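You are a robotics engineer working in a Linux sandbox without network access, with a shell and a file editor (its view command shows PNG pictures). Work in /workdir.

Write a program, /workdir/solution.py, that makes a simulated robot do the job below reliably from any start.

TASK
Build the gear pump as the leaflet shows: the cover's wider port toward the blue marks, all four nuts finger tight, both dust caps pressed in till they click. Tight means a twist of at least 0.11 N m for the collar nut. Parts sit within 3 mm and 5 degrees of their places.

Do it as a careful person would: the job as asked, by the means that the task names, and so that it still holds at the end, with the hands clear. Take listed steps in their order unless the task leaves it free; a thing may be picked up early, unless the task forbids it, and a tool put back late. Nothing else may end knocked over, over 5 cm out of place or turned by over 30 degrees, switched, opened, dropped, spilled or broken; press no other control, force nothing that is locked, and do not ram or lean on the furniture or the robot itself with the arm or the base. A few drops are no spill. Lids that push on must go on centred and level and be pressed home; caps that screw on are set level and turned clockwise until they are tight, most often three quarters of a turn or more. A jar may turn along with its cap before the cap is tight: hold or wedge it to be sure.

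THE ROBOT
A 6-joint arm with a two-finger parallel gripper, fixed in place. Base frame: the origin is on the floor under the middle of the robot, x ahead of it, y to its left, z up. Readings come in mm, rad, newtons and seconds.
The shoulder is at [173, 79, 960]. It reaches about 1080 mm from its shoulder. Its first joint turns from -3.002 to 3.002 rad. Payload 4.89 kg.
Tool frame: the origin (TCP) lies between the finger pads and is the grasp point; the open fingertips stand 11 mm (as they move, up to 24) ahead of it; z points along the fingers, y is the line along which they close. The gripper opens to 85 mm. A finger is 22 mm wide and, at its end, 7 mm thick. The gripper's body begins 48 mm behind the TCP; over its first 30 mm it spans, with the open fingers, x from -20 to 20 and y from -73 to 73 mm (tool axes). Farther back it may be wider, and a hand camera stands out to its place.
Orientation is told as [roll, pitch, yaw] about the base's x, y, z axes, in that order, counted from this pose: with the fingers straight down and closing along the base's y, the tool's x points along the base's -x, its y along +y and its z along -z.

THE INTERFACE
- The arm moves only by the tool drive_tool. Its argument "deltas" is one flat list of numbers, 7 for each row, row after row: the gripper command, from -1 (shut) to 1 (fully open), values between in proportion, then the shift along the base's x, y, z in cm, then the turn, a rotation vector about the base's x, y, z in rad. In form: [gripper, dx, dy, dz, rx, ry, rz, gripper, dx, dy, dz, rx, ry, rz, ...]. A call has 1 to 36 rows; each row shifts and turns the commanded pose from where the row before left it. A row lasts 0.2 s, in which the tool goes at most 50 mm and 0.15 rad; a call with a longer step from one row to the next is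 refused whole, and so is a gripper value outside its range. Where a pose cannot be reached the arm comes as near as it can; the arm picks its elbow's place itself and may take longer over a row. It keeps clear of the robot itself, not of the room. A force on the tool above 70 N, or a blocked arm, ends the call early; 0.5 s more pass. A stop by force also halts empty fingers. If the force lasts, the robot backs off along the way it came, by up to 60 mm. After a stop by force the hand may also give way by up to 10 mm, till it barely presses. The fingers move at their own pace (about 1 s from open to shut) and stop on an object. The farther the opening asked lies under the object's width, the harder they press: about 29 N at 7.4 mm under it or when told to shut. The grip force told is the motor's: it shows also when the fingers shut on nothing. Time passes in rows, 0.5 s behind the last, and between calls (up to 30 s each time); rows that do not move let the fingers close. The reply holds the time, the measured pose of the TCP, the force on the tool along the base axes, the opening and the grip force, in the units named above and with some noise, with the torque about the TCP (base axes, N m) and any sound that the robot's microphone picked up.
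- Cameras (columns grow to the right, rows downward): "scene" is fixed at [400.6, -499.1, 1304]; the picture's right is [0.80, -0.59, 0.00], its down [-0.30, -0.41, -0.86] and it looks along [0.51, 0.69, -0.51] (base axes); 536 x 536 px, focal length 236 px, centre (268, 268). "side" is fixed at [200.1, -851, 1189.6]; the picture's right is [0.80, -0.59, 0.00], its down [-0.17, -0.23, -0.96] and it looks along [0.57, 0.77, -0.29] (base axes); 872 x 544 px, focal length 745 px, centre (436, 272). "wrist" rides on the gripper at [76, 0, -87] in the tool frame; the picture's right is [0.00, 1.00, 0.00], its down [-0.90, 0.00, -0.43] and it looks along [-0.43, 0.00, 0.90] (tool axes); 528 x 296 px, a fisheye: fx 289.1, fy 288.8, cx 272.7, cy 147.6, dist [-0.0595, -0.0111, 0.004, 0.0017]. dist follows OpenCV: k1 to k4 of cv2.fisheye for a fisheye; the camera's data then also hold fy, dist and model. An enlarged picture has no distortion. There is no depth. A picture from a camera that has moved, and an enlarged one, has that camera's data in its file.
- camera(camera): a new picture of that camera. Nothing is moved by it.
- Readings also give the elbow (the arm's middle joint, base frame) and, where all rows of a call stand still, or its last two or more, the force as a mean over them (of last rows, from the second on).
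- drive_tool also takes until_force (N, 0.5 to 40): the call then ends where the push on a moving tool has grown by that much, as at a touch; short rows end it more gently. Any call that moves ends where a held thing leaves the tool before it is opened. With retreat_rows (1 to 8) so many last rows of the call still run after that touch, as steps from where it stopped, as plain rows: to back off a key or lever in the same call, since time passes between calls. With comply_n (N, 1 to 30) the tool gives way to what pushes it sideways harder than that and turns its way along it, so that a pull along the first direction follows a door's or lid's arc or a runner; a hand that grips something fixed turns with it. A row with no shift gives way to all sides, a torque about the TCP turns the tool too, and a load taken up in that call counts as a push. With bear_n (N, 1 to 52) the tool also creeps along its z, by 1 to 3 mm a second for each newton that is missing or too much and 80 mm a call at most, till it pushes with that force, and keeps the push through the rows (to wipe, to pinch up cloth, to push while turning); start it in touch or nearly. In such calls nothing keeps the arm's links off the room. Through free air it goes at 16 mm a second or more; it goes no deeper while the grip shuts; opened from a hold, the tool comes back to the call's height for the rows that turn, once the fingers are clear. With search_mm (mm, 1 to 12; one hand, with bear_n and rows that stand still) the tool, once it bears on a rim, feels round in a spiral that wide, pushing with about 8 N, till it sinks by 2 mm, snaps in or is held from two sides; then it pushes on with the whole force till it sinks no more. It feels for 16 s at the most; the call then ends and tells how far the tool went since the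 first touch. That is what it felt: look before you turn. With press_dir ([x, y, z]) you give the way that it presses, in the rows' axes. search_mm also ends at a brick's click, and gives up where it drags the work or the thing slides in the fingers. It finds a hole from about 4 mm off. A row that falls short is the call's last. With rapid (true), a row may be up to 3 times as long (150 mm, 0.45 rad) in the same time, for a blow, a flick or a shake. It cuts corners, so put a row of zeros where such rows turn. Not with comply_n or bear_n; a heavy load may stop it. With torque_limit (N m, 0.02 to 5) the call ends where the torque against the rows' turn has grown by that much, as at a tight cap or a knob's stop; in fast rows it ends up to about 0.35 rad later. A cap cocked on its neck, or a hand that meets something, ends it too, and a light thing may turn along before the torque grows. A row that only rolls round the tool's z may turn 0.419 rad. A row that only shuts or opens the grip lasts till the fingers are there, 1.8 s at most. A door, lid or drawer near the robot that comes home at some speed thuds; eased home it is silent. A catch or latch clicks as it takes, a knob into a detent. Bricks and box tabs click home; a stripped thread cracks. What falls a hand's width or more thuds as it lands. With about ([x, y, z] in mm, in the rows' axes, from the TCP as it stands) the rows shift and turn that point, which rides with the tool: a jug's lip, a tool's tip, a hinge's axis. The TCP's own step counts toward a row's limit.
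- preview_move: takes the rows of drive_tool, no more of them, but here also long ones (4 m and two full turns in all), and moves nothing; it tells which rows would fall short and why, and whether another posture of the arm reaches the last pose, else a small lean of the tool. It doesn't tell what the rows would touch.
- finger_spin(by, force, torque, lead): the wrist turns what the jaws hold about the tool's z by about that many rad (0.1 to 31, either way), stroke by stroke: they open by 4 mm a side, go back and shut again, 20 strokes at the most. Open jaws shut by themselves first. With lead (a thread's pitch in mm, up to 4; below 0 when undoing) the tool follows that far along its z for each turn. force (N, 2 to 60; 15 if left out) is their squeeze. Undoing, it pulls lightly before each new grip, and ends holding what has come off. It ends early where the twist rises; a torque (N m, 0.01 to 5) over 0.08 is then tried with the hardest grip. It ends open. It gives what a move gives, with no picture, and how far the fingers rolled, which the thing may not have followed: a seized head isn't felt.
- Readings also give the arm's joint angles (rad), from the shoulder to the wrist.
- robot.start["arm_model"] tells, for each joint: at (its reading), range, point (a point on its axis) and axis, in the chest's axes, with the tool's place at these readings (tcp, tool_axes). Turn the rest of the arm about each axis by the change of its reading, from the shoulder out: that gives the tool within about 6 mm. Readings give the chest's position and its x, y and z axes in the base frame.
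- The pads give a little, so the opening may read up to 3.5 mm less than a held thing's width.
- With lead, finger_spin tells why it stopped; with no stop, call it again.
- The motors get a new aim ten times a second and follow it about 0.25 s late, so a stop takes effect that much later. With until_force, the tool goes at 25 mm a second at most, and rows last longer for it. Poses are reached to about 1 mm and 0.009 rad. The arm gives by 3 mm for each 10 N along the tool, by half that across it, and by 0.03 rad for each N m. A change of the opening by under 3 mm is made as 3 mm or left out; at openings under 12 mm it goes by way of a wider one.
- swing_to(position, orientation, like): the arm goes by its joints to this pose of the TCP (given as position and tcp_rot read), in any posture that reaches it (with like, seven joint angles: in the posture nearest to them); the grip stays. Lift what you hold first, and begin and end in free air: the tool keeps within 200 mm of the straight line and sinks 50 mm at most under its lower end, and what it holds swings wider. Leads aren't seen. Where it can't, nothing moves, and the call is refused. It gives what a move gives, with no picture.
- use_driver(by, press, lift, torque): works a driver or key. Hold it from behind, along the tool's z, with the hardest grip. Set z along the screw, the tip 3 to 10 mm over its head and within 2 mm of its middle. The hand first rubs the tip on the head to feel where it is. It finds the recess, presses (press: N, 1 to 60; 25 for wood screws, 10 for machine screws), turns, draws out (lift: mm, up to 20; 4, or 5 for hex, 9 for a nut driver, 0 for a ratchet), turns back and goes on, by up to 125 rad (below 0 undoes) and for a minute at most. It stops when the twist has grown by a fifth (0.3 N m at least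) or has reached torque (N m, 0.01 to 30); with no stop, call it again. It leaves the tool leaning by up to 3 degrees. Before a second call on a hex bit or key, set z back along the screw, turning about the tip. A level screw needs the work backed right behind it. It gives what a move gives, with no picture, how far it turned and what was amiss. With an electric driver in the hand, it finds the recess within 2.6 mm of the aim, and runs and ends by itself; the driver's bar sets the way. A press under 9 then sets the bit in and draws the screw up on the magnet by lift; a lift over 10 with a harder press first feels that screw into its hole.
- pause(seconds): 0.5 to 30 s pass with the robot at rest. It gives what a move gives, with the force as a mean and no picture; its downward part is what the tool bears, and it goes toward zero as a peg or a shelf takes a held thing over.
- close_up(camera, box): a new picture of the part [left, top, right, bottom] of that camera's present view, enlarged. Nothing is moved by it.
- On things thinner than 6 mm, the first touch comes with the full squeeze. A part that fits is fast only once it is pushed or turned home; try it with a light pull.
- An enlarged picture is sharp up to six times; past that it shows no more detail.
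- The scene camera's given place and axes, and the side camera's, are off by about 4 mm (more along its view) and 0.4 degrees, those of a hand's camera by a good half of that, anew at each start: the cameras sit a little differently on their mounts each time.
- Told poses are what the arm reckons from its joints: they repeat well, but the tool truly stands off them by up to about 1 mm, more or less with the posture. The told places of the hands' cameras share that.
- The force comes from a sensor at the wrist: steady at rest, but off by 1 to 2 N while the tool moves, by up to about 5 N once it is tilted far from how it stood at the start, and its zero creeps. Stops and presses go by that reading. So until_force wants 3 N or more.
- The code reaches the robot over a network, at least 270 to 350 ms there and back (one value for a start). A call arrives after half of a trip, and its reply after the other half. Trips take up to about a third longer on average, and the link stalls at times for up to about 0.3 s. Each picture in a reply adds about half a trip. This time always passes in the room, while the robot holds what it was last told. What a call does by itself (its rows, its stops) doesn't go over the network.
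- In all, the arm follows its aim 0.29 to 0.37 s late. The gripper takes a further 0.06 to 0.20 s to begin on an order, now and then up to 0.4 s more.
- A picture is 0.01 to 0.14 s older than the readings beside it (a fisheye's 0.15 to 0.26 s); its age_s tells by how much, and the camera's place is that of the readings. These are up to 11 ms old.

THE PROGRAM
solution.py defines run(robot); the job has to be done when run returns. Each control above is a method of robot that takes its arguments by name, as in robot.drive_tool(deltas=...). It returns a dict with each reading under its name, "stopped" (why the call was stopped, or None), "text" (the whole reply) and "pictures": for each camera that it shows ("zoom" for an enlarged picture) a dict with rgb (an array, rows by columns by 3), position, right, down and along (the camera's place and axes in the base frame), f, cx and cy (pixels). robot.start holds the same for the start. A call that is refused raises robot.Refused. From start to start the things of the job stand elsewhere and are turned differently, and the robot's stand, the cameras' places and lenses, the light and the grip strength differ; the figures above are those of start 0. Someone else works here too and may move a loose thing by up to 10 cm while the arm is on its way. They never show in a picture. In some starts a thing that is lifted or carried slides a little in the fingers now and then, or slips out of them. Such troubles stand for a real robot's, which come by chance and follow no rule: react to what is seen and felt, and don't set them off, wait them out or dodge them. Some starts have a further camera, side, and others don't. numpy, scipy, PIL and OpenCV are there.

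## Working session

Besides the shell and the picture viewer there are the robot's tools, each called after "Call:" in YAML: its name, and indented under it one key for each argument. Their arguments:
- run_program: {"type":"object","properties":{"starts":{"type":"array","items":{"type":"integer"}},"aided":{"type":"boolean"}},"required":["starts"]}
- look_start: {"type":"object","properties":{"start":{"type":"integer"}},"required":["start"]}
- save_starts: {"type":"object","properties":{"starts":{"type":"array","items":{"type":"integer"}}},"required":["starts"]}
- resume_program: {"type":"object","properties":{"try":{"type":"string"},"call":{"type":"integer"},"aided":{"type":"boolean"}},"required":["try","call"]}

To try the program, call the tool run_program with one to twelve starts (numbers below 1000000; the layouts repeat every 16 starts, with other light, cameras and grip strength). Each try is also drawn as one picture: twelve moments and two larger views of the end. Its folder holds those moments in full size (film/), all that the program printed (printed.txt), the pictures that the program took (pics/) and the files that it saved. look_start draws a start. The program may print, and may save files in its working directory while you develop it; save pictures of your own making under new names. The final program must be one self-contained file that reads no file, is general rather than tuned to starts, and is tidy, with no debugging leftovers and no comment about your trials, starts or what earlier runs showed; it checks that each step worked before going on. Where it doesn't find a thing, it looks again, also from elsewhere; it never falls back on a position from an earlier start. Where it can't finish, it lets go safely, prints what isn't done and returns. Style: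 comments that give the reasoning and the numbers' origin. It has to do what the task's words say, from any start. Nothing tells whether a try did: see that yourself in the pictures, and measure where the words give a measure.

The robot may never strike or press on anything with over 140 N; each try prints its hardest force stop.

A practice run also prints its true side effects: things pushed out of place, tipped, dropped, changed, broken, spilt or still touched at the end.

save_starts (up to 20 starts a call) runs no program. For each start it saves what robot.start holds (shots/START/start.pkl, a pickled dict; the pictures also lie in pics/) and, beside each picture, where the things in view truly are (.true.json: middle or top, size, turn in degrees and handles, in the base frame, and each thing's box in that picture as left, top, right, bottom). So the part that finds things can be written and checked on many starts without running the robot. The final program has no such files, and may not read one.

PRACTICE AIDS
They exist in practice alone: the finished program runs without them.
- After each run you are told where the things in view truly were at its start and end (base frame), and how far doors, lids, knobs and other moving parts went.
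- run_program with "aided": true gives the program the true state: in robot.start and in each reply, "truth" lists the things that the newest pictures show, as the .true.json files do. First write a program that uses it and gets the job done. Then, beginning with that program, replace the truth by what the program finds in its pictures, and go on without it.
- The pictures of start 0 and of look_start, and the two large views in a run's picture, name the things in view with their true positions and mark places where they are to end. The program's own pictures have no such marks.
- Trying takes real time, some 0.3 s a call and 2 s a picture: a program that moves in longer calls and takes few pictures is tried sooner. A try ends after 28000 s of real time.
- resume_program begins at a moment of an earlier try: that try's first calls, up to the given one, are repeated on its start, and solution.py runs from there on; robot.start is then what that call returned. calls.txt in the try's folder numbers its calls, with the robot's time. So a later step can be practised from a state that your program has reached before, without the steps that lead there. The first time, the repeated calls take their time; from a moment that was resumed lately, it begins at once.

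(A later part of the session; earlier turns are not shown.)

```bash
cd /workdir && cat src/h_handle.py
```

```text
# --------------------------------------------------------------------------- taking and setting

class Plan:
    """Take the thing, seen as standing at `source`, with `gap` mm beside each pad, and set it at `target`."""

    def __init__(self, thing, grip, source, gap, target):
        self.thing, self.grip, self.source, self.gap, self.target = thing, grip, source, gap, target


class Handler(Cell):
    """Looks closely at parts, picks them up and sets them down."""

    def view_of(self, thing, margin, other_than=None):
        """A close picture of the thing from where least of it is hidden, and well aside from another."""
        points, others = thing.points(40), self.solids(thing)
        ways = [(thing.shape.radius + distance, swivel, 0.35 + tilt, tilt) for distance in (170, 250)
                for swivel in (0, 0.8, -0.8, 1.6, -1.6, 2.4, -2.4) for tilt in (0, 0.25, 0.5)]
        tools = [self.vantage(thing.middle, *way) for way in ways]
        worth = self.room(tools, self.arm.opening, cell=4, enough=16) / 4
        for k, (distance, swivel, _, tilt) in enumerate(ways):
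            eye = carry(tools[k], self.arm.mount[:3, 3])
            hidden = np.any([other.hides(points, eye) for other in others], axis=0).mean()
            worth[k] -= 2 * hidden + distance / 300 + 0.1 * abs(swivel) + 0.3 * tilt
            if other_than:
                worth[k] += 2 * min(angle_between(eye - thing.middle, other_than.eye - thing.middle), 0.6)
        self.travel(tools[np.argmax(worth)])
        return self.arm.picture(thing.middle, thing.shape.radius + margin)

    def look(self, thing):
        """Tell from close by what the thing is and just how it lies."""
        view, others = self.view_of(thing, 20), self.solids(thing)
        plain = thing.on_bench and thing.rest != "askew"
        if thing.rest == "askew":  # its height and tilt take a second picture
            frame, support = fit(thing.shape, thing.frame, [view, self.view_of(thing, 20, view)],
                                 [2, 2, 2, 0.06, 0.06, 0.06], others)
            best = Thing(thing.kind, frame, "askew", support)
        else:
            kinds = alike(thing.kind) if plain and thing.rest == "standing" else [thing.kind]
            best = max((recognise(kind, thing.rest, thing.frame, [view], 10, others) for kind in kinds),
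                       key=lambda found: found.support)
        if (best.support if plain else best.edges) < 0.5:
            raise Trouble(f"the {thing.kind.name} is not where it was", thing)
        self.loose[self.loose.index(thing)] = best
        return best

    def awkward(self, tool):
        """In mm of room.  Fingers that point back at the arm bring the hand near its forearm."""
        return 0.4 * abs(self.swivel(tool)) + 3 * max(0, -tool[:3, 2] @ level(self.outward(tool)))

    def ease(self, frames, grip, gap, without):
        """How easily the hand comes straight down to grip a part at each of these poses."""
        tools = np.array([frame @ grip.frame for frame in frames])
        spare = self.room(tools, grip.width + 2 * gap, without, enough=5)
        reached = self.arm.kinematics.solve([shifted(tool, Z * 70) for tool in tools])[1]
        return np.where(reached & (spare >= 1), spare - [self.awkward(tool) for tool in tools], -np.inf)

    def plan(self, thing, grips, targets):
        """The way to bring the thing to one of the targets that leaves the hand most room, or None."""
        sources, best, best_worth = likes(thing.kind, thing.frame, thing.rest), None, -np.inf
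        for grip in sorted(grips, key=lambda grip: grip.cost):
            if best_worth > 8.5 - grip.cost:  # of 10 at the most
                break
            taking = np.array([self.ease(sources, grip, gap, [thing]) - cost for gap, cost in ((5, 0), (2.5, 2))])
            if taking.max() + 5 - grip.cost > best_worth:
                setting = self.ease(targets, grip, 3, [thing])
                if taking.max() + setting.max() - grip.cost > best_worth:
                    best_worth = taking.max() + setting.max() - grip.cost
                    narrow, k = np.unravel_index(taking.argmax(), taking.shape)
                    best = Plan(thing, grip, sources[k], (5, 2.5)[narrow], targets[setting.argmax()])
        return best

    def plan_any(self, thing):
        """A way to take the thing however it lies, with no thought of how it is then set down, or None."""
        plans = []
        for width, grips in itertools.groupby(sorted(any_grips(thing), key=lambda grip: grip.width),
                                              key=lambda grip: round(grip.width)):
            grips = list(grips)
            tools = np.array([thing.frame @ grip.frame for grip in grips])
            for gap, cost in ((4, 0), (2, 1.5)):
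                spare, fits = np.full(len(tools), 4.0), np.arange(len(tools))
                for rise in (0, 8, 16, 30, 60):
                    poses = [shifted(tool, way_out(tool) * rise) for tool in tools[fits]]
                    spare[fits] = np.minimum(spare[fits], self.room(poses, width + 2 * gap, [thing], enough=4))
                    fits = fits[spare[fits] >= 1]
                # A little chance keeps a plan that has failed from being made over and over.
                plans += [(spare[k] - grips[k].cost - cost - self.awkward(tools[k]) + RANDOM.normal(0, 0.3),
                           Plan(thing, grips[k], thing.frame, gap, None)) for k in fits]
        return max(plans, key=lambda item: item[0], default=(0, None))[1]

    def aimed(self, body, point):
        """The aim that brings a body on the tool to a point.  The hand's turn is left as it has landed."""
        return pose(point - self.arm.tool[:3, :3] @ body[:3, 3], self.arm.aim[:3, :3])

    def reach_round(self, thing, source, grip, gap):
        """Bring the open fingers round a thing.  Returns the tool's pose for the grip as last seen."""
        arm, tips, tool = self.arm, pose(Z * fingertip(grip.width)), source @ grip.frame
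        way, rise = way_out(tool), thing.top + 25 - (tool @ tips)[2, 3]
        self.travel(shifted(tool, way * rise), opening=grip.width + 2 * gap)
        # A last look, since the thing may have been moved while the arm was on its way.
        view, others = arm.picture(thing.middle, thing.shape.radius + 8), self.solids(thing)
        if view.shows(thing.points(60), others) > 0.3:
            source, support = fit(thing.shape, source, [view], slack(thing.kind, thing.rest, 1.5, 0.05), others)
            if support < 0.35:
                raise Trouble(f"the {thing.kind.name} is not where it was", thing)
            tool = source @ grip.frame
        self.move(shifted(tool, way * (rise - 10)), rest=1)
        if not arm.go(self.aimed(tips, (tool @ tips)[:3, 3]), stride=5, rest=1, until_force=4):
            raise Trouble(f"the fingers met something on the way to the {thing.kind.name}", thing)
        return tool

    def take(self, plan):
        arm, thing, grip = self.arm, plan.thing, plan.grip
        off = inverse(self.reach_round(thing, plan.source, grip, plan.gap)) @ arm.tool
        # 8 mm under the width gives the full squeeze; the caps are soft and light, and need less.
        self.move(arm.aim, opening=grip.width - (4 if thing.kind in CAPS else 8), rest=2)
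        if not (arm.holds and grip.width - 3.8 < arm.opening < grip.width + 2):
            trouble = Trouble(f"the fingers closed to {arm.opening} mm, not on the {thing.kind.name}", thing)
            self.move(arm.aim, opening=grip.width + 2 * plan.gap, rest=2)
            raise trouble
        # The pads centre the part and turn it to face them; along them it stays as it was.
        off = pose(off[:3, 3] * (1, 0, 1), turn(turn_vector(off) * Y))
        self.loose.remove(thing)
        self.held = Thing(thing.kind, inverse(grip.frame @ off))
        lift = 45 if thing.rest != "askew" else max(45, self.fixture.top - thing.bottom)  # it may be among the studs
        if not arm.go(shifted(arm.aim, Z * lift), stride=8, until_force=15):
            raise Trouble(f"the {thing.kind.name} did not come up: {arm.reply['stopped']}")

    def check_held(self):
        """Measure how the part sits in the fingers.  If it slides, it does so downward."""
        arm, held = self.arm, self.held
        if not arm.holds:
            raise Trouble(f"the {held.kind.name} has left the fingers")
        frame = arm.tool @ held.frame
        view, axes = arm.picture(carry(frame, held.shape.middle), held.shape.radius + 10), arm.tool[:3, :3]
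        best = 0
        for slide in (0, 3, 6, 9, 12):
            found, support = fit(held.shape, shifted(frame, -Z * slide), [view], [0.4, 0.3, 1.5, 0.004, 0.02, 0.01],
                                 self.solids(), axes)
            if support > best + 0.05:
                best, held.frame = support, inverse(arm.tool) @ found
            if best > 0.8:
                break
        if best < 0.5:
            raise Trouble(f"the {held.kind.name} has shifted in the fingers")

    def bring(self, target, rise):
        """Carry the held part to `rise` mm over its target."""
        above = shifted(target, Z * rise)
        self.travel(above @ inverse(self.held.frame))
        self.check_held()
        self.move(above @ inverse(self.held.frame), rest=1)

    def lower(self, point, force):
        """Lower the held part's foot to a point, or until it pushes with that force."""
        self.arm.go(self.aimed(self.held.frame, point), stride=4, rest=1, until_force=force)
        if not self.arm.holds:
            raise Trouble(f"the {self.held.kind.name} has left the fingers")

    def let_go(self, rise):
        arm = self.arm
        if arm.holds:
            self.move(arm.aim, opening=arm.opening + 7, rest=2)
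        self.held = None
        if not arm.go(shifted(arm.aim, Z * rise), stride=8, until_force=8):
            raise Trouble("the fingers caught on something as they rose")

    def spots(self, thing):
        """Free places on the bench, well within reach."""
        free = self.bench.copy()
        for block in self.clutter + [block for other in self.solids() for block in other.blocks]:
            cv2.fillConvexPoly(free, cv2.convexHull(self.grid.cells(block).astype(np.int32)), 0)
        clear = cv2.distanceTransform(free, cv2.DIST_L2, 5) * Grid.CELL
        places = self.grid.low + Grid.CELL * np.dstack(np.meshgrid(*map(np.arange, self.grid.size)))
        out = length(places - self.arm.foot[:2])
        worth = np.minimum(clear, 90) - 0.04 * length(places - thing.middle[:2])
        worth[(clear < thing.shape.radius + 20) | (out < 500) | (out > 800)] = -np.inf
        spots = []
        while len(spots) < 3 and worth.max() > -np.inf:
            spots.append(places.reshape(-1, 2)[worth.argmax()])
            worth[length(places - spots[-1]) < 70] = -np.inf
        return spots

    def plan_shift(self, thing):
        """A plan that sets the thing on a free spot, upright or a step nearer to that, and its new rest."""
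        spots = self.spots(thing)
        steps = {"standing": ["standing"], "lying": ["standing", "lying"], "inverted": ["lying"], "askew": []}
        for rest in steps[thing.rest] if spots else ():
            # Laid with its top end toward the arm, it is next taken with the fingers pointing outward.
            turns = (-0.5, 0, 0.5) if rest == "lying" else np.arange(12) * np.pi / 6
            targets = [resting(thing.kind, rest, spot, heading(self.arm.foot[:2] - spot) + yaw)
                       for spot in spots for yaw in turns]
            plan = self.plan(thing, shifting_grips(thing.kind, thing.rest, rest), targets)
            if plan:
                return plan, rest
        return None, None

    def put_down(self):
        """Set the held part on a free spot just as it hangs.  Returns it as it was let go."""
        arm = self.arm
        thing = Thing(self.held.kind, arm.tool @ self.held.frame)
        lowest = self.bulk([arm.tool], arm.opening + 7)[0][..., 2].min()
        tools = [nudged(arm.tool, np.r_[spot - thing.middle[:2], BENCH + 12 - lowest,
                                        Z * (heading(spot - arm.foot[:2]) - self.outward(arm.tool))], thing.middle)
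                 for spot in self.spots(thing)]
        if tools:
            self.travel(shifted(tools[np.argmax(self.room(tools, arm.opening + 7, cell=4, enough=24))], Z * 20))
            arm.go(shifted(arm.aim, -Z * 32), stride=3, rest=1, until_force=3)
        thing = Thing(self.held.kind, arm.tool @ self.held.frame)
        self.let_go(45)
        return thing

    def plan_push(self, thing):
        """Where the shut fingers start and end to push the thing toward the arm or into the open, or None."""
        body, outward, tips = thing.points(400), self.outward(thing.frame), pose(Z * fingertip(0))
        blocks = self.clutter + [block for other in self.solids(thing) for block in other.blocks]
        far = length((thing.middle - self.arm.foot)[:2]) > 850
        hands = [turn(level(outward - np.pi / 2) * lean) @ hand_axes(outward + swivel)
                 for lean, count in ((0, 8), (0.3, 4), (0.55, 2), (0.75, 2))
                 for swivel in np.arange(count) * 2 * np.pi / count]
        pads = np.vstack([lattice(*box, 3) for box in hand_boxes(0) if box[1][2] > 0]) - tips[:3, 3]
        found = []
        for way in map(level, outward + np.arange(12) * np.pi / 6):
            end = self.grid.cells(thing.middle + way * (60 + thing.shape.radius))
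            slid = room(np.array([body + way * s + Z * 3 for s in (20, 40, 60)]), blocks, 2, 30)
            if slid.min() < 0 or not self.bench[end[1], end[0]]:
                continue
            back = (body @ way)[np.abs((body - thing.middle) @ np.cross(Z, way)) < 12].min()
            for axes, z in itertools.product(hands, {thing.bottom + 2.5, max(thing.top - 9, thing.bottom + 2.5)}):
                cloud = pads @ axes.T
                cloud[:, 2] += z - cloud[:, 2].min()
                front = (cloud @ way)[cloud[:, 2] < thing.top + 1].max()
                tip = thing.middle + way * (back - front - 6 - thing.middle @ way)
                start = pose(np.r_[tip[:2], z - (pads @ axes[2]).min()], axes) @ inverse(tips)
                worth = 0.1 * slid[-1] - 6 * far * (way @ level(outward)) - 0.05 * (z - thing.bottom)
                found.append((worth - 2 * angle_between(axes[:, 2], -Z) - self.awkward(start) + RANDOM.normal(0, 0.3),
                              start, shifted(start, way * 60)))
        for _, start, end in sorted(found, key=lambda item: -item[0]):
            if self.room([start, shifted(start, Z * 40)], 0, enough=2).min() >= 1:
                if self.room(np.linspace(start, end, 6), 0, [thing], enough=2).min() >= 1:
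                    return start, end
        return None

    def push(self, start, end):
        arm = self.arm
        self.travel(shifted(start, Z * 40), opening=0)
        if arm.go(start, stride=4, rest=1, until_force=4):
            arm.go(end, stride=5, until_force=25)
        arm.go(shifted(arm.tool, (start - end)[:3, 3] / 10), shifted(arm.tool, (start - end)[:3, 3] / 10 + Z * 45),
               stride=6, until_force=25)

    def shift(self, thing):
        """Bring the thing a step nearer to standing free; if nothing gets at it, one of its neighbours."""
        for other in sorted(self.loose, key=lambda other: length(other.middle - thing.middle)):
            if length(other.middle - thing.middle) > thing.shape.radius + 70:
                break
            plan, rest = self.plan_shift(other)
            if plan:
                self.take(plan)
                self.bring(plan.target, 25)
                self.lower(plan.target[:3, 3] - Z * 1.0, 3)
                self.let_go(45)
                self.loose.append(Thing(other.kind, plan.target, rest))
                return
            if plan := self.plan_any(other):
                self.take(plan)
                other = self.put_down()
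            elif way := self.plan_push(other):
                self.push(*way)
                self.loose.remove(other)
            else:
                continue
            if not self.seek(other.kind, other.middle, 170):
                raise Trouble(f"the {other.kind.name} is not to be seen where it was left", other)
            return
        raise Trouble(f"the hand finds no way to take the {thing.kind.name}", thing)

    def get_clear(self):
        """Rise and empty the fingers.  Returns the part that they held, as it was last known."""
        arm, held = self.arm, self.held
        lost = held and Thing(held.kind, arm.tool @ held.frame)
        if held and arm.holds and arm.go(shifted(arm.tool, Z * 80), stride=4, until_force=20):
            return self.put_down()
        if held and arm.holds:  # the part is stuck
            arm.go(arm.aim, opening=arm.opening + 7, rest=2)
        self.held = None
        arm.go(shifted(arm.tool, way_out(arm.tool) * 30), stride=4, until_force=20)
        return lost
```

```bash
cd /workdir && cat src/i_build.py src/z_run.py dev/x_dbg.py dev/e9.py dev/inj.py dev/lib.py
```

```text
# ------------------------------------------------------------------------------------- the pump

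# The leaflet's steps: the part, and the place of its foot in the pump's frame.
STEPS = [(PIN, DOWEL, 0, -14.2), (PIN, -DOWEL, 0, -14.2), (DRIVE, BORE, 0, -32.7), (IDLER, -BORE, 0, -12.7),
         (THICK, 0, 0, 0), (CENTRE, 0, 0, 20), (NARROW, BORE, 0, 30), (NARROW, -BORE, 0, 30), (THIN, 0, 0, 30),
         (COVER, 0, 0, 40), *[(NUT, x, y, 63.7) for x, y in STUDS],
         (BLUE_CAP, WIDE_PORT, 0, 55.2), (RED_CAP, NARROW_PORT, 0, 55.2)]
# How far over its seat a part rests until it is screwed or pressed home.
PERCH = {NUT: 7.5, BLUE_CAP: 1.7, RED_CAP: 1.7}
PITCH = 1.25  # of the M8 studs
TIGHT = 0.2  # N m: the 0.11 asked for, with room for the sensor's drift and the thread's own drag


class Builder(Handler):
    """Follows the leaflet, and finds its way back to it after a trouble."""

    def wanted(self):
        kinds = [step[0] for step in STEPS[len(self.built):]]
        return {step[0]: kinds.count(step[0]) for step in STEPS}

    def locate(self, kind):
        """The nearest loose part of that kind, as it is seen from close by."""
        for thing in sorted(self.loose, key=lambda t: (t.kind is not kind, length(t.middle - self.arm.foot))):
            if thing.kind in alike(kind):
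                thing = self.look(thing)
                if thing.kind is kind:
                    return thing
        raise Trouble(f"no {kind.name} is to be seen")

    def seat(self, kind, place):
        """Where the part is to sit; a gear so turned that it meshes with its mate."""
        yaw = 0.0
        if kind is NARROW:  # taken across its teeth, each of the pair turns the hand by a quarter of a tooth
            yaw = TOOTH / 4
        if kind is IDLER or (kind is NARROW and self.built[-1].kind is NARROW):
            yaw = TOOTH / 2 - heading((inverse(self.fixture.frame) @ self.built[-1].frame)[:3, 0])
        return self.fixture.frame @ pose(place, turn(Z * yaw))

    def on_seat(self, kind, seat, views, heights):
        """The part as it best fits the pictures at one of these heights over its seat, at any turn."""
        turns = (0,) if kind in PLATES else yaws(kind, "standing", 1.6)
        spread = [0.3, 0.3, 1.5, 0.01, 0.01, 0.005 if kind in PLATES else 0.08 * bool(kind.period)]
        found = [fit(kind.shape, seat @ pose(Z * height, turn(Z * yaw)), views, spread, self.solids())
                 for height in heights for yaw in turns]
        frame, support = max(found, key=lambda item: item[1])
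        return Thing(kind, frame, support=support)

    def confirm(self, kind, seat, heights):
        """The part, which the hand has just left, as it is seen on the pump."""
        view = self.arm.picture(carry(seat, kind.shape.middle), kind.shape.radius + 10)
        thing = self.on_seat(kind, seat, [view], heights)
        if thing.support < 0.55 or not -2 < thing.frame[2, 3] - seat[2, 3] < max(heights) + 2:
            raise Trouble(f"the {kind.name} is not seen on its seat", thing)
        return thing

    def insert(self, target):
        """Lower the held part onto its seat, or as far as it goes unscrewed and unpressed."""
        arm, kind = self.arm, self.held.kind
        rest = shifted(target, Z * PERCH.get(kind, 0))

        def short():
            if (arm.tool @ self.held.frame)[2, 3] > rest[2, 3] + 1.5:
                self.check_held()  # it may only have slid
            return (arm.tool @ self.held.frame)[2, 3] - rest[2, 3] > 2

        self.bring(target, self.fixture.top + 12 - target[2, 3])
        self.lower(rest[:3, 3] - Z * 2.5, 5 if kind in PERCH else 10)
        if short() and kind.period == TOOTH:  # its teeth may stand on its mate's
            for angle in (0.16, -0.16, 0):
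                turned = nudged(rest, np.r_[0, 0, 0, Z * angle], rest[:3, 3]) @ inverse(self.held.frame)
                arm.go(shifted(turned, Z * (arm.tool[2, 3] - turned[2, 3])), swing=0.04, rest=2, bear_n=6)
        if short():  # feel round for the hole
            arm.go(arm.aim, rest=2, bear_n=14, search_mm=3)
        if short():
            raise Trouble(f"the {kind.name} does not go down to its seat")

    def place(self, kind, seat):
        """Fetch the part, by way of a free spot if it cannot be built in as it lies, and set it in."""
        for _ in range(6):
            thing = self.locate(kind)
            plan = thing.rest == "standing" and self.plan(thing, upright_grips(kind), likes(kind, seat))
            if plan:
                self.take(plan)
                self.insert(plan.target)
                if kind is NUT:  # start the thread while the fingers still hold the nut level
                    self.arm.spin(by=8, lead=PITCH, torque=TIGHT)
                self.let_go(35)
                return self.confirm(kind, plan.target, np.arange(PERCH.get(kind, 0), -1, -2.5))
            self.shift(thing)
        raise Trouble(f"the {kind.name} does not come to stand where it can be taken")

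    def screw_down(self, nut, seat):
        """Turn a nut that is on its stud until it is tight on the cover."""
        grip = upright_grips(NUT)[0]
        for _ in range(4):
            frames = likes(NUT, shifted(seat, Z * (nut.frame[2, 3] - seat[2, 3])) @ pose(
                axes=turn(Z * heading((inverse(seat) @ nut.frame)[:3, 0]))))
            source = min(frames, key=lambda frame: length(turn_vector(frame @ grip.frame @ inverse(self.arm.aim))))
            self.reach_round(nut, source, grip, 4)
            # The thread takes six turns, and a call ends after a minute, in which it makes under three.
            tight = any(self.arm.spin(by=31, lead=PITCH, torque=TIGHT) for _ in range(3))
            self.let_go(35)
            nut = self.confirm(NUT, seat, (0, 2.5, 5, 7.5))
            if tight and nut.frame[2, 3] < seat[2, 3] + 1.5:
                return nut
        raise Trouble("a nut does not come down tight on the cover")

    def press_home(self, cap, seat):
        """Press on a cap with the shut fingers until it clicks."""
        arm, tips = self.arm, pose(Z * fingertip(0))
        top = carry(seat, Z * cap.shape.height)
        self.travel(pose(top + Z * (15 + tips[2, 3]), hand_axes(heading(arm.aim[:3, 1]) - np.pi / 2)), opening=0)
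        arm.heard.clear()
        free = arm.force[2]
        # The arm gives about 0.5 mm to the newton.  Push fits take 45 N at the most.
        for push in range(2, 34, 2):
            self.move(self.aimed(tips, top - Z * push), stride=3, rest=2)
            if arm.heard or arm.force[2] - free > 50:
                break
        self.move(shifted(arm.aim, -Z * 2), rest=2)
        left = (arm.tool @ tips)[2, 3] - top[2]
        self.move(self.aimed(tips, top + Z * 35), stride=10, rest=1)
        # With no click under 50 N, it is home only if it clicked as it was set in.
        if not arm.heard and left > 0.7:
            raise Trouble(f"the {cap.kind.name} does not click; it stands {left:.1f} mm proud")
        return self.confirm(cap.kind, seat, (0,))

    def take_stock(self, kind, seat, trouble):
        """Look for what is missing after a trouble.  Returns the part if it has come to rest on its seat."""
        lost = self.get_clear() or trouble.thing
        if trouble.thing in self.loose:
            self.loose.remove(trouble.thing)
        place = lost.middle if lost else self.arm.tool[:3, 3]
        if length((place - seat[:3, 3])[:2]) < 60:
            guess = Thing(kind, seat)
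            first = self.view_of(guess, 20)
            thing = self.on_seat(kind, seat, [first, self.view_of(guess, 20, first)], np.arange(0, 16, 2.5))
            if thing.support > 0.55 and -2 < thing.frame[2, 3] - seat[2, 3] < PERCH.get(kind, 0) + 2:
                return thing
        missing = [k for k, count in self.wanted().items() if sum(t.kind is k for t in self.loose) < count]
        if lost and lost.kind in missing and self.seek(lost.kind, place, 170):
            return None
        if kind in missing and not self.seek(kind, self.fixture.middle, 600):
            self.survey(self.wanted())
        return None

    def do_step(self, kind, place, trouble):
        """One step of the leaflet; after a trouble with it, first take stock."""
        seat = self.seat(kind, place)
        thing = (trouble and self.take_stock(kind, seat, trouble)) or self.place(kind, seat)
        if kind is NUT:
            thing = self.screw_down(thing, seat)
        if kind in CAPS:
            thing = self.press_home(thing, seat)
        self.built.append(thing)

    def build(self):
        for _ in range(3):
            try:
                self.survey(self.wanted())
                break
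            except Trouble as trouble:
                print(f"Looking again: {trouble}.")
        if not self.fixture:
            raise Trouble("the fixture was not found")
        for kind, *place in STEPS:
            trouble = None
            for _ in range(12):
                try:
                    if not trouble and self.built and self.built[-1].kind in PLATES:
                        self.remember_pump()
                    self.do_step(kind, place, trouble)
                    break
                except (Trouble, self.robot.Refused) as new:
                    trouble = Trouble(str(new), getattr(new, "thing", None))
                    print(f"Trouble with the {kind.name}: {trouble}.")
            else:
                raise trouble

    def retire(self):
        """End with empty fingers, well over everything."""
        try:
            self.get_clear()
        except Trouble:
            self.arm.go(self.arm.aim, opening=self.arm.opening + 7, rest=2)
        self.arm.go(*self.within_reach([shifted(self.arm.aim, Z * max(0, BENCH + 260 - self.arm.aim[2, 3]))]))


def run(robot):
    builder = Builder(robot)
    try:
        builder.build()
        print("The pump is built: the nuts are tight and the caps are home.")
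    except (Trouble, robot.Refused) as trouble:
        left = ", ".join(step[0].name for step in STEPS[len(builder.built):])
        print(f"Stopped: {trouble}.  Not built in: {left}.")
    builder.retire()
import pickle,time,collections,traceback
np.set_printoptions(suppress=True,precision=2,linewidth=170)
OUT=[]; FITS=[]; TR=open('trace.txt','w'); CALLS=[0]
def tr(*a): print(*a,file=TR,flush=True)
_zoom=Arm.zoom
def _zoom2(self,box):
    v=_zoom(self,box); v.index=len(OUT)
    p=dict(v.picture); p['rgb']=cv2.imencode('.png',v.rgb)[1]
    OUT.append(dict(pic=p,tool=self.tool,mount=self.mount,w=self.opening,t=self.reply['time_s'],call=CALLS[0])); return v
Arm.zoom=_zoom2
def dump(**kw): pickle.dump(dict(views=OUT,fits=FITS,**kw),open('out.pkl','wb'))
def extra(r): return [l for l in r['text'].split('\n') if l.split(':')[0] not in ('time_s','position','tcp_rot','ft_force','wrist_torque','gripper_width','gripper_force','joint angles','elbow','chest position','chest axes',"joints allow a turn about the tool's z of")]
class Spy:
    def __init__(s,robot): s.r=robot; s.start=robot.start; s.Refused=robot.Refused; s.arm=None
    def __getattr__(s,name):
        f=getattr(s.r,name)
        def g(**k):
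            CALLS[0]+=1; r=f(**k)
            if name not in ('close_up','camera'):
                a=s.arm; T=pose(r['position'],Rotation.from_euler('xyz',r['tcp_rot']).as_matrix()@FINGERS_DOWN)
                opts={x:y for x,y in k.items() if x!='deltas'}
                tr('  #%d t%.0f'%(CALLS[0],r['time_s']),name[:6],len(k.get('deltas',[]))//7,opts or '','p',T[:3,3].round(1),'d',(T[:3,3]-a.aim[:3,3]).round(1),'r',(1000*turn_vector(T@inverse(a.aim))).round().astype(int),'F',np.round(r['ft_force'],1),'T',np.round(r['wrist_torque'],2),'w',r['gripper_width'],r['gripper_force'],(r['stopped'] or '')[:50],[l for l in extra(r) if not l.startswith(('mean f','stopped'))] or '')
            return r
        return g
_fit=fit
def fit(shape,frame,views,spread,solids=(),*a,**k):
    import sys
    who=sys._getframe(1).f_code.co_name
    f,s=_fit(shape,frame,views,spread,solids,*a,**k)
    if who not in ('recognise','calibrate','<listcomp>','on_seat'):
        R=views[0].tool[:3,:3]; name=[q.name for q in KINDS if q.shape is shape][0]
        FITS.append(dict(who=who,kind=name,prior=frame,frame=f,view=views[0].index,support=s,solids=[(t.kind.name,t.frame) for t in solids]))
        tr(' fit%d'%(len(FITS)-1),who,name,'s %.2f'%s,'d(tool)',(R.T@(carry(f,shape.middle)-carry(frame,shape.middle))).round(2),'r',(1000*R.T@turn_vector(f@inverse(frame))).round().astype(int))
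    return f,s
_rec=recognise
def recognise(kind,rest,frame,views,reach,solids):
    import sys
    t=_rec(kind,rest,frame,views,reach,solids)
    if sys._getframe(1).f_code.co_name!='examine':
        FITS.append(dict(who='look',kind=kind.name,prior=frame,frame=t.frame,view=views[0].index,support=t.support,solids=[(q.kind.name,q.frame) for q in solids]))
        tr(' fit%d'%(len(FITS)-1),'look',kind.name,rest,'s %.2f'%t.support,'like %.2f'%likeness(t,views,solids),'at',t.middle.round(1),'d',(t.middle-carry(frame,kind.shape.middle)).round(1))
    return t
_os=Builder.on_seat
def _os2(self,kind,seat,views,heights):
    t=_os(self,kind,seat,views,heights)
    FITS.append(dict(who='on_seat',kind=kind.name,prior=seat,frame=t.frame,view=views[0].index,support=t.support,solids=[(q.kind.name,q.frame) for q in self.solids()]))
    tr(' fit%d'%(len(FITS)-1),'on_seat',kind.name,'s %.2f'%t.support,'d',(inverse(seat)@t.frame)[:3,3].round(1),'r',(1000*turn_vector(inverse(seat)@t.frame)).round().astype(int))
    return t
Builder.on_seat=_os2
_plan=Handler.plan
def _plan2(self,thing,grips,targets):
    t0=time.process_time(); p=_plan(self,thing,grips,targets)
    tr(' plan',thing.kind.name,'%.1fs'%(time.process_time()-t0),p and ('cost %.1f gap %.1f w %.1f z'%(p.grip.cost,p.gap,p.grip.width),p.grip.frame[:3,2].round(2).tolist(),'swivel %.2f %.2f'%(self.swivel(p.source@p.grip.frame),self.swivel(p.target@p.grip.frame)),'to',p.target[:3,3].round().tolist()))
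    return p
Handler.plan=_plan2
ALL=collections.Counter({PIN:2,DRIVE:1,IDLER:1,THICK:1,THIN:1,CENTRE:1,COVER:1,NARROW:2,NUT:4,BLUE_CAP:1,RED_CAP:1})
KINDS=[*ALL,RACK,FIXTURE]
def pack(ts): return [(t.kind.name,t.frame,t.rest,t.support) for t in ts]
def state(c): return dict(mount=c.arm.mount,fixture=c.fixture and c.fixture.frame,rack=c.rack and c.rack.frame,clutter=c.clutter,bench=c.bench,loose=pack(c.loose),built=pack(c.built),call=CALLS[0])
def spied(robot):
    s=Spy(robot); c=Builder(s); s.arm=c.arm; return c
def restore(c,st,start):
    K={k.name:k for k in KINDS}
    c.arm.mount=st['mount']; c.fixture=Thing(FIXTURE,st['fixture']); c.rack=Thing(RACK,st['rack']); c.clutter=st['clutter']; c.bench=st['bench']
    c.loose=[Thing(K[a],*b) for a,*b in st['loose']]; c.built=[Thing(K[a],*b) for a,*b in st['built']]
def resumed(robot,run,call):
    o=pickle.load(open('/workdir/runs/%s/out.pkl'%run,'rb')); st=[s for s in o['states'] if s['call']==call][-1]
    now=robot.start; s=Spy(robot); s.start=o['start']; c=Builder(s); s.arm=c.arm; restore(c,st,o['start']); CALLS[0]=call
    c.arm.read(now); c.arm.aim=c.arm.tool; c.arm.asked=c.arm.opening
    if 'held' in st:
        k=STEPS[len(c.built)][0]; c.held=Thing(k,st['held']); c.arm.asked=max(0,k.width-8)
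    return c,st
STATES=[]
_do=Builder.do_step
def _do2(self,kind,place,trouble):
    if trouble: tr('TROUBLE',trouble)
    else: STATES.append(state(self))
    tr('STEP',len(self.built),kind.name)
    return _do(self,kind,place,trouble)
Builder.do_step=_do2
_survey=Cell.survey
def _survey2(self,w):
    tr('SURVEY'); _survey(self,w); have=collections.Counter(t.kind for t in self.loose)
    m=[k.name for k in collections.Counter(w)-have]; tr('SURVEYED missing',m)
    if m or self.surveys>1: print(' survey',self.surveys,'missing',m)
Cell.survey=_survey2
_seek=Cell.seek
def _seek2(self,kind,p,reach):
    tr('SEEK',kind.name,p,reach); n=len(OUT); t0=time.process_time()
    SEEKS.append(dict(kind=kind.name,place=p,reach=reach,first=n,now=[(id(t),t.kind.name,t.frame) for t in self.solids()],memory=[(v.index,[(id(t),t.kind.name,t.frame) for t in ts]) for v,ts in self.memory],state=state(self))); KEEP.extend(self.solids())
    r=_seek(self,kind,p,reach); SEEKS[-1]['last']=len(OUT); t=self.loose[-1]
    SEEKS[-1]['found']=r and (t.frame,t.rest,t.edges)
    tr('SOUGHT%d'%(len(SEEKS)-1),'%.0fs'%(time.process_time()-t0),r and (t.rest,t.middle.round().tolist(),'z',t.frame[:3,2].round(2).tolist(),round(float(t.edges),2)))
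    if not r or t.rest=='askew': print('  seek%d'%(len(SEEKS)-1),kind.name,r and ((inverse(self.fixture.frame)@np.r_[t.middle,1])[:3].round().tolist(),'up %.2f'%t.frame[2,2],round(float(t.edges),2)))
    return r
Cell.seek=_seek2; SEEKS=[]; KEEP=[]
for _n in ('plan_any','plan_push'):
    def _mk(n,f):
        def g(self,thing):
            t0=time.process_time(); p=f(self,thing)
            tr(' '+n,thing.kind.name,'%.1fs'%(time.process_time()-t0),p and (('cost %.1f gap %.1f w %.1f z'%(p.grip.cost,p.gap,p.grip.width),(p.source@p.grip.frame)[:3,2].round(2).tolist()) if n=='plan_any' else (p[0][:3,3].round().tolist(),p[0][:3,2].round(2).tolist(),(p[1]-p[0])[:3,3].round().tolist())))
            if n=='plan_push': print('  push',thing.kind.name,bool(p))
            return p
        return g
    setattr(Handler,_n,_mk(_n,getattr(Handler,_n)))
def finish(c):
    t0=time.process_time()
    try:
        c.build(); print('BUILT')
    except Trouble as e: print('STOPPED',e,len(c.built))
    except Exception: traceback.print_exc(); print('CRASH',traceback.format_exc()[-600:])
    try: c.retire()
    finally: dump(start=c.robot.start,states=STATES,seeks=SEEKS,**state(c))
    print(' '.join('%.1f/%.2f'%((inverse(c.fixture.frame)@t.frame)[2,3]-s[3],t.support) for t,s in zip(c.built,STEPS)),'cpu %.0f'%(time.process_time()-t0))
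def run(robot): finish(spied(robot))
INJ=dict(p=0.55,seen=None,mode=None,rows=0,steps=collections.Counter(),rng=None)
_spied=spied
def spied(robot):
    c=_spied(robot); real=robot.drive_tool
    INJ['rng']=rng=np.random.default_rng(int(np.asarray(robot.start['pictures']['wrist']['rgb']).sum())%100000)
    class R:
        start=robot.start; Refused=robot.Refused
        def __getattr__(s,n): return getattr(robot,n)
        def drive_tool(s,deltas,**k):
            if not (c.held and c.arm.holds): return real(deltas=deltas,**k)
            if INJ['seen'] is not c.held:
                INJ['seen']=c.held; INJ['rows']=0; INJ['mode']=None; n=len(c.built)
                if rng.random()<INJ['p']*(0.15 if INJ['steps'][n] else 1)*(0.5 if c.held.kind is NUT else 1):
                    INJ['mode']=('rows',rng.integers(4,22)) if rng.random()<0.3 else ('near',rng.uniform(25,100))
            rows=np.array(deltas).reshape(-1,7); P=c.arm.tool[:3,3]+10*np.cumsum(rows[:,1:4],0)
            if INJ['mode'] and not (k and rows[:,3].sum()<=0):
                hit=(INJ['rows']+np.arange(len(rows))>=INJ['mode'][1]) if INJ['mode'][0]=='rows' else (length((P-c.fixture.middle)[:,:2])<INJ['mode'][1])&(length(rows[:,1:3])>0.1)
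                if hit.any():
                    i=min(int(hit.argmax()),32); rows=np.vstack([rows,np.zeros((3,7))])[:i+3].copy(); rows[i:,0]=min(1,2*(c.arm.opening+12)/85-1); rows[i+2:,1:]=0
                    INJ['mode']=None; INJ['steps'][len(c.built)]+=1
                    r=dict(real(deltas=rows.ravel().tolist())); r['stopped']='INJ'; return r
            INJ['rows']+=len(rows)
            return real(deltas=deltas,**k)
    c.robot.r=R(); return c
import sys,glob,pickle,time
import numpy as np
np.set_printoptions(suppress=True,precision=2,linewidth=170)
sys.path.insert(0,'/workdir/dev')
exec(compile(''.join(open(f).read() for f in sorted(glob.glob('/workdir/src/[a-y]_*.py'))),'sol','exec'))
from mont import mont
def told(pic): return pose(pic['position'],np.array([pic['right'],pic['down'],pic['along']]).T)
def draw(view,items,gamma=0.7,up=1,solids=()):
    im=(255*(view.rgb/255.)**gamma).astype(np.uint8)
    if up!=1: im=cv2.resize(im,None,fx=up,fy=up,interpolation=cv2.INTER_CUBIC)
    for shape,fr in items:
        for u in view.outline(shape,fr,solids)[1]:
            cv2.circle(im,tuple(int(round(x*16)) for x in (u+0.5)*up-0.5),12,(255,0,255),-1,cv2.LINE_AA,4)
    return im
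import collections
ALL=collections.Counter({PIN:2,DRIVE:1,IDLER:1,THICK:1,THIN:1,CENTRE:1,COVER:1,NARROW:2,NUT:4,BLUE_CAP:1,RED_CAP:1})
NAMES={'dowel pin':PIN,'drive gear':DRIVE,'idler gear':IDLER,'thick gear housing':THICK,'thin gear housing':THIN,'centre plate':CENTRE,'pump cover':COVER,'narrow gear':NARROW,'collar nut':NUT,'inlet dust cap':BLUE_CAP,'outlet dust cap':RED_CAP}
KINDS={k.name:k for k in [*ALL,RACK,FIXTURE]}
def load(run):
    o=pickle.load(open(glob.glob(f'/workdir/runs/{run}*/out.pkl')[0],'rb')); return o
def view(o,i,mount=None):
    e=o['views'][i]; p=dict(e['pic']); p['rgb']=cv2.imdecode(p['rgb'],1)
    v=View(p,e['tool'],o['mount'] if mount is None else mount,hand_boxes(e['w'])[:-3]); v.index=i; return v
def survey_views(o):
    r=[]
    for i,e in enumerate(o['views']):
        if e['tool'][2,3]<1110: break
        r.append(view(o,i))
    return r
def crop(v,items,at,r=40,size=260,solids=()):
    h=r*v.scale(at); c=v.project(at); k=size/(2*h)
    A=np.array([[k,0,size/2-k*c[0]],[0,k,size/2-k*c[1]]])
    im=cv2.warpAffine((255*(v.rgb/255.)**0.7).astype(np.uint8),A,(size,size),flags=cv2.INTER_CUBIC)
    for shape,fr in items:
        for u in v.outline(shape,fr,solids)[1]:
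            cv2.circle(im,tuple(int(round(x*16)) for x in A@np.r_[u,1]),10,(255,0,255),-1,cv2.LINE_AA,4)
    return im
def all_truth(s):
    from truth import truth
    T={}
    for k in (s%16,s%16+16,s):
        for t in truth(k): T[(t['name'],tuple(t['centre']))]=t
    return list(T.values())
class FakeRobot:
    def __init__(s,o): s.start=o['start']
def fake_cell(o):
    c=Cell(FakeRobot(o)); c.arm.mount=o['mount']
    c.fixture=Thing(FIXTURE,o['fixture']) if o['fixture'] is not None else None
    return c
def solids_of(f): return [Thing(KINDS[n],fr) for n,fr in f['solids']]
def show_fits(run,idx,size=330,prior=False,cols=4):
    o=load(run); ims=[];lab=[]
    for i in idx:
        f=o['fits'][i]; v=view(o,f['view'],o['views'][f['view']]['mount']); k=KINDS[f['kind']]; fr=f['prior'] if prior else f['frame']
        ims.append(crop(v,[(k.shape,fr)],carry(fr,k.shape.middle),k.shape.radius+12,size,solids_of(f))); lab.append('%d %s %s %.2f'%(i,f['who'],k.name,f['support']))
    mont(ims,min(cols,len(ims)),labels=lab)
def builder(o,st=None):
    c=Builder(FakeRobot(o)); st=st or o
    c.arm.mount=st['mount']; c.fixture=Thing(FIXTURE,st['fixture']); c.rack=Thing(RACK,st['rack']); c.clutter=st['clutter']; c.bench=st['bench']
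    c.loose=[Thing(KINDS[a],*b) for a,*b in st['loose']]; c.built=[Thing(KINDS[a],*b) for a,*b in st['built']]
    return c
```

```bash
cd /workdir && grep -v '^  #' runs/020_start48/trace.txt | cut -c1-200 | head -120; ls runs/020_start48
```

```text
SURVEY
SURVEYED missing ['drive gear']
STEP 0 dowel pin
 fit0 look dowel pin standing s 0.88 like 0.80 at [ 876.  -372.1  775.2] d [1.  1.6 0. ]
 plan dowel pin 0.1s ('cost 0.0 gap 5.0 w 8.0 z', [0.0, 0.0, -1.0], 'swivel 0.10 0.01', 'to', [830.0, -14.0, 772.0])
 fit1 reach_round dowel pin s 0.96 d(tool) [ 0.09 -0.09 -0.  ] r [0 0 0]
TROUBLE a move ended early: INJ
STEP 0 dowel pin
SEEK dowel pin [850.14 -73.04 917.39] 170
 fit2 fitted dowel pin s 0.23 d(tool) [ 0.3  -1.65 -0.93] r [ 60 -24   4]
 fit3 fitted dowel pin s 0.31 d(tool) [ 0.58 -2.35  0.08] r [17 38 10]
 fit4 fitted dowel pin s 0.28 d(tool) [ 1.02 -2.29  0.49] r [39 17 22]
 fit5 fitted dowel pin s 0.24 d(tool) [ 1.49 -1.91 -0.55] r [107  55  14]
 fit6 fitted dowel pin s 0.32 d(tool) [ 0.13 -3.32 -0.13] r [ 75 -42  -4]
 fit7 fitted dowel pin s 0.31 d(tool) [ 1.06 -1.94  0.  ] r [42 43  6]
 fit8 fitted dowel pin s 0.36 d(tool) [ 0.73 -2.56 -0.18] r [64 23 22]
 fit9 fitted dowel pin s 0.31 d(tool) [ 1.21 -2.48  0.07] r [21 12 -8]
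 fit10 fitted dowel pin s 0.24 d(tool) [ 1.51 -2.46 -0.54] r [83 75  9]
 fit11 fitted dowel pin s 0.23 d(tool) [-0.53 -0.83  0.57] r [60  3 -4]
 fit12 fitted dowel pin s 0.29 d(tool) [ 0.26 -2.85 -0.15] r [73 -7  6]
 fit13 fitted dowel pin s 0.31 d(tool) [ 0.6  -3.32  1.36] r [ 57  40 -21]
 fit14 fitted dowel pin s 0.22 d(tool) [ 1.52 -2.57 -0.56] r [83 79 11]
 fit15 fitted dowel pin s 0.25 d(tool) [ 0.14 -3.27 -0.94] r [141   3  -4]
 fit16 fitted dowel pin s 0.28 d(tool) [ 1.46 -2.   -0.68] r [45 16  4]
 fit17 fitted dowel pin s 0.31 d(tool) [ 0.02 -1.2   1.57] r [38 42  6]
 fit18 fitted dowel pin s 0.26 d(tool) [-3.33  0.98  0.11] r [   0 -100  -51]
 fit19 fitted dowel pin s 0.21 d(tool) [-1.42  1.02 -0.56] r [ -42 -103  -27]
 fit20 fitted dowel pin s 0.32 d(tool) [ 1.66 -1.84  2.42] r [ 6 95 14]
 fit21 fitted dowel pin s 0.22 d(tool) [-2.16  1.62 -0.73] r [-61 -73  -3]
 fit22 fitted dowel pin s 0.30 d(tool) [-0.03 -3.39  1.3 ] r [ 74  49 -43]
 fit23 fitted dowel pin s 0.24 d(tool) [-2.17  1.28 -0.29] r [-39 -56 -10]
 fit24 fitted dowel pin s 0.15 d(tool) [-0.89 -1.04 -0.84] r [ 38 -26  -5]
 fit25 fitted dowel pin s 0.27 d(tool) [-3.38  1.49  0.08] r [-11 -90 -53]
 fit26 fitted dowel pin s 0.27 d(tool) [ 0.85 -3.47 -0.69] r [104  23  18]
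 fit27 fitted dowel pin s 0.23 d(tool) [-2.6   1.82 -0.32] r [-39 -61 -16]
 fit28 fitted dowel pin s 0.24 d(tool) [-1.24  1.8   0.65] r [-79 -24   2]
 fit29 fitted dowel pin s 0.25 d(tool) [-3.44  0.9  -0.68] r [  -6 -101  -26]
 fit30 fitted dowel pin s 0.22 d(tool) [-2.38  1.81 -0.8 ] r [-53 -81  11]
 fit31 fitted dowel pin s 0.27 d(tool) [-2.2   1.25 -0.29] r [-49 -29   4]
 fit32 fitted dowel pin s 0.32 d(tool) [ 0.54 -2.12 -0.74] r [ 63 -19  -4]
 fit33 fitted dowel pin s 0.24 d(tool) [-0.59 -1.17 -0.57] r [59  0  4]
 fit34 fitted dowel pin s 0.21 d(tool) [-3.61  2.02  0.22] r [ -66 -110  -42]
 fit35 fitted dowel pin s 0.20 d(tool) [-2.13  1.34 -0.14] r [ -75 -103    0]
 fit36 fitted dowel pin s 0.16 d(tool) [ 1.92 -2.03  0.5 ] r [74 97 12]
 fit37 fitted dowel pin s 0.23 d(tool) [-1.79  1.97 -0.1 ] r [-45 -59   6]
 fit38 fitted dowel pin s 0.29 d(tool) [-0.08 -2.57  1.62] r [55 61 -4]
 fit39 fitted dowel pin s 0.22 d(tool) [-2.47  1.2  -0.25] r [-38 -63  -7]
 fit40 fitted dowel pin s 0.33 d(tool) [ 0.78 -1.39 -0.12] r [11  2 -3]
 fit41 fitted dowel pin s 0.33 d(tool) [ 0.76 -1.38 -0.02] r [12  1 -4]
 fit42 fitted dowel pin s 0.32 d(tool) [ 0.76 -1.39 -0.04] r [11  1  2]
 fit43 fitted dowel pin s 0.30 d(tool) [-0.35 -1.48  0.83] r [37  8  9]
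 fit44 fitted dowel pin s 0.23 d(tool) [ 0.37 -1.94 -0.2 ] r [83 12  2]
 fit45 fitted dowel pin s 0.27 d(tool) [ 1.75 -2.58 -0.97] r [ 89  35 -18]
 fit46 fitted dowel pin s 0.30 d(tool) [ 0.71  0.54 -0.68] r [-23 -14  -6]
 fit47 fitted dowel pin s 0.31 d(tool) [-0.46 -0.63  0.84] r [-15  18   1]
 fit48 fitted dowel pin s 0.30 d(tool) [-0.7  -1.07  1.16] r [  0   9 -14]
 fit49 fitted dowel pin s 0.31 d(tool) [-0.36 -0.73  1.07] r [-9 20 -9]
 fit50 fitted dowel pin s 0.23 d(tool) [ 1.18 -0.99  0.07] r [ 62  75 -10]
 fit51 fitted dowel pin s 0.29 d(tool) [-1.57  1.55 -0.43] r [-52  43   1]
 fit52 fitted dowel pin s 0.31 d(tool) [-0.09 -0.99 -0.11] r [-26 -41   8]
 fit53 fitted dowel pin s 0.30 d(tool) [-1.19 -1.01  1.02] r [ -4 -38  20]
 fit54 fitted dowel pin s 0.31 d(tool) [-0.39 -0.53  0.56] r [ 18 -15  -1]
 fit55 fitted dowel pin s 0.30 d(tool) [-0.41 -0.55  0.77] r [ 17 -15   3]
 fit56 fitted dowel pin s 0.30 d(tool) [-0.37 -0.49  0.82] r [ 17 -13 -12]
 fit57 fitted dowel pin s 0.26 d(tool) [-1.46 -0.35 -0.4 ] r [ 26 -10   3]
 fit58 fitted dowel pin s 0.30 d(tool) [-0.46  1.67 -1.87] r [-28  33  -1]
 fit59 fitted dowel pin s 0.21 d(tool) [ 0.32 -0.04 -0.19] r [-10  40  -9]
 fit60 fitted dowel pin s 0.20 d(tool) [-0.35 -0.8   0.47] r [ -4  24 -29]
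 fit61 fitted dowel pin s 0.25 d(tool) [ 0.28 -0.58 -0.25] r [24 23 -7]
 fit62 fitted dowel pin s 0.26 d(tool) [ 0.3  -0.35 -0.45] r [ 14  20 -12]
 fit63 fitted dowel pin s 0.27 d(tool) [ 0.28 -0.46 -0.47] r [ 21  20 -13]
 fit64 fitted dowel pin s 0.29 d(tool) [ 0.8  -1.09 -0.7 ] r [ 9 -3 -4]
 fit65 fitted dowel pin s 0.24 d(tool) [ 0.63 -0.02 -1.24] r [ 38 -12 -18]
 fit66 fitted dowel pin s 0.35 d(tool) [-0.57  0.79 -0.42] r [-50 -37 -14]
 fit67 fitted dowel pin s 0.25 d(tool) [-0.42  0.47 -1.43] r [ -8 -23  -2]
 fit68 fitted dowel pin s 0.33 d(tool) [-0.09 -0.15  0.57] r [ 7 -7 -4]
 fit69 fitted dowel pin s 0.32 d(tool) [-0.07 -0.13  0.29] r [ 6 -7 -2]
 fit70 fitted dowel pin s 0.34 d(tool) [-0.08 -0.13  0.23] r [ 3 -3 -3]
 fit71 fitted dowel pin s 0.25 d(tool) [ 0.12 -1.14 -1.79] r [99 57 15]
 fit72 fitted dowel pin s 0.32 d(tool) [ 0.09 -1.95 -0.18] r [36  3 -1]
 fit73 fitted dowel pin s 0.26 d(tool) [ 1.07 -0.73  0.99] r [-19  16   4]
 fit74 fitted dowel pin s 0.31 d(tool) [2.09 0.11 1.57] r [-29  93  11]
 fit75 fitted dowel pin s 0.33 d(tool) [ 0.78 -1.39 -0.12] r [11  2 -3]
 fit76 fitted dowel pin s 0.33 d(tool) [ 0.76 -1.38 -0.02] r [12  1 -4]
 fit77 fitted dowel pin s 0.32 d(tool) [ 0.76 -1.39 -0.04] r [11  1  2]
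 fit78 fitted dowel pin s 0.26 d(tool) [-0.74 -0.95  1.15] r [-23  18  -4]
 fit79 fitted dowel pin s 0.34 d(tool) [-0.53 -1.28  1.96] r [-58  20  -6]
 fit80 fitted dowel pin s 0.30 d(tool) [-0.3  -0.32 -1.9 ] r [ 50  66 -17]
 fit81 fitted dowel pin s 0.23 d(tool) [-2.26  1.63 -0.98] r [-84 -10   1]
 fit82 fitted dowel pin s 0.31 d(tool) [-0.46 -0.63  0.84] r [-15  18   1]
 fit83 fitted dowel pin s 0.30 d(tool) [-0.7  -1.07  1.16] r [  0   9 -14]
 fit84 fitted dowel pin s 0.31 d(tool) [-0.36 -0.73  1.07] r [-9 20 -9]
 fit85 fitted dowel pin s 0.40 d(tool) [-0.84 -0.66  1.78] r [ -9  34 -34]
 fit86 fitted dowel pin s 0.40 d(tool) [-2.5  -3.95  2.27] r [ 48 -59 -11]
 fit87 fitted dowel pin s 0.37 d(tool) [-0.45  0.63 -0.91] r [-43  50 -26]
 fit88 fitted dowel pin s 0.46 d(tool) [-2.92 -2.87  2.19] r [ 40 -87 -13]
 fit89 fitted dowel pin s 0.31 d(tool) [-0.39 -0.53  0.56] r [ 18 -15  -1]
 fit90 fitted dowel pin s 0.30 d(tool) [-0.41 -0.55  0.77] r [ 17 -15   3]
 fit91 fitted dowel pin s 0.30 d(tool) [-0.37 -0.49  0.82] r [ 17 -13 -12]
 fit92 fitted dowel pin s 0.25 d(tool) [ 0.88 -1.61  0.9 ] r [32 20  4]
 fit93 fitted dowel pin s 0.19 d(tool) [ 0.41 -1.66 -0.2 ] r [66 33 12]
 fit94 fitted dowel pin s 0.25 d(tool) [-0.07 -0.54  1.73] r [-28  28   0]
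 fit95 fitted dowel pin s 0.23 d(tool) [ 0.1  -0.57 -0.2 ] r [ 2 37  7]
 fit96 fitted dowel pin s 0.33 d(tool) [ 0.78 -1.39 -0.12] r [11  2 -3]
 fit97 fitted dowel pin s 0.33 d(tool) [ 0.76 -1.38 -0.02] r [12  1 -4]
 fit98 fitted dowel pin s 0.32 d(tool) [ 0.76 -1.39 -0.04] r [11  1  2]
 fit99 fitted dowel pin s 0.26 d(tool) [ 0.85 -1.63  0.68] r [17  3  6]
 fit100 fitted dowel pin s 0.26 d(tool) [ 1.58 -0.59  0.41] r [ 33  50 -11]
 fit101 fitted dowel pin s 0.29 d(tool) [-0.75 -1.57 -0.47] r [ 15 -28 -23]
 fit102 fitted dowel pin s 0.26 d(tool) [ 1.79 -1.54  0.09] r [75 71 -7]
 fit103 fitted dowel pin s 0.31 d(tool) [-0.46 -0.63  0.84] r [-15  18   1]
 fit104 fitted dowel pin s 0.30 d(tool) [-0.7  -1.07  1.16] r [  0   9 -14]
 fit105 fitted dowel pin s 0.31 d(tool) [-0.36 -0.73  1.07] r [-9 20 -9]
 fit106 fitted dowel pin s 0.38 d(tool) [-1.09  0.77  0.5 ] r [-8  5 -1]
 fit107 fitted dowel pin s 0.36 d(tool) [-0.71 -0.77  1.45] r [-54  24  46]
 fit108 fitted dowel pin s 0.37 d(tool) [-0.5   0.07 -0.58] r [-1 24 20]
 fit109 fitted dowel pin s 0.39 d(tool) [ 1.68 -1.14  0.26] r [ 50 124  23]
 fit110 look dowel pin standing s 0.51 like 0.78 at [857.9 -89.1 770.5] d [13.1  2.4  0. ]
 fit111 look dowel pin lying s 0.67 like 0.80 at [851.  -86.8 744. ] d [ 6.2  4.7 -0. ]
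 fit112 look dowel pin lying s 0.52 like 0.80 at [844.5 -88.5 744. ] d [-0.3  3.   0. ]
calls.txt
film
film.png
out.pkl
pics
printed.txt
solution.py
trace.txt
```

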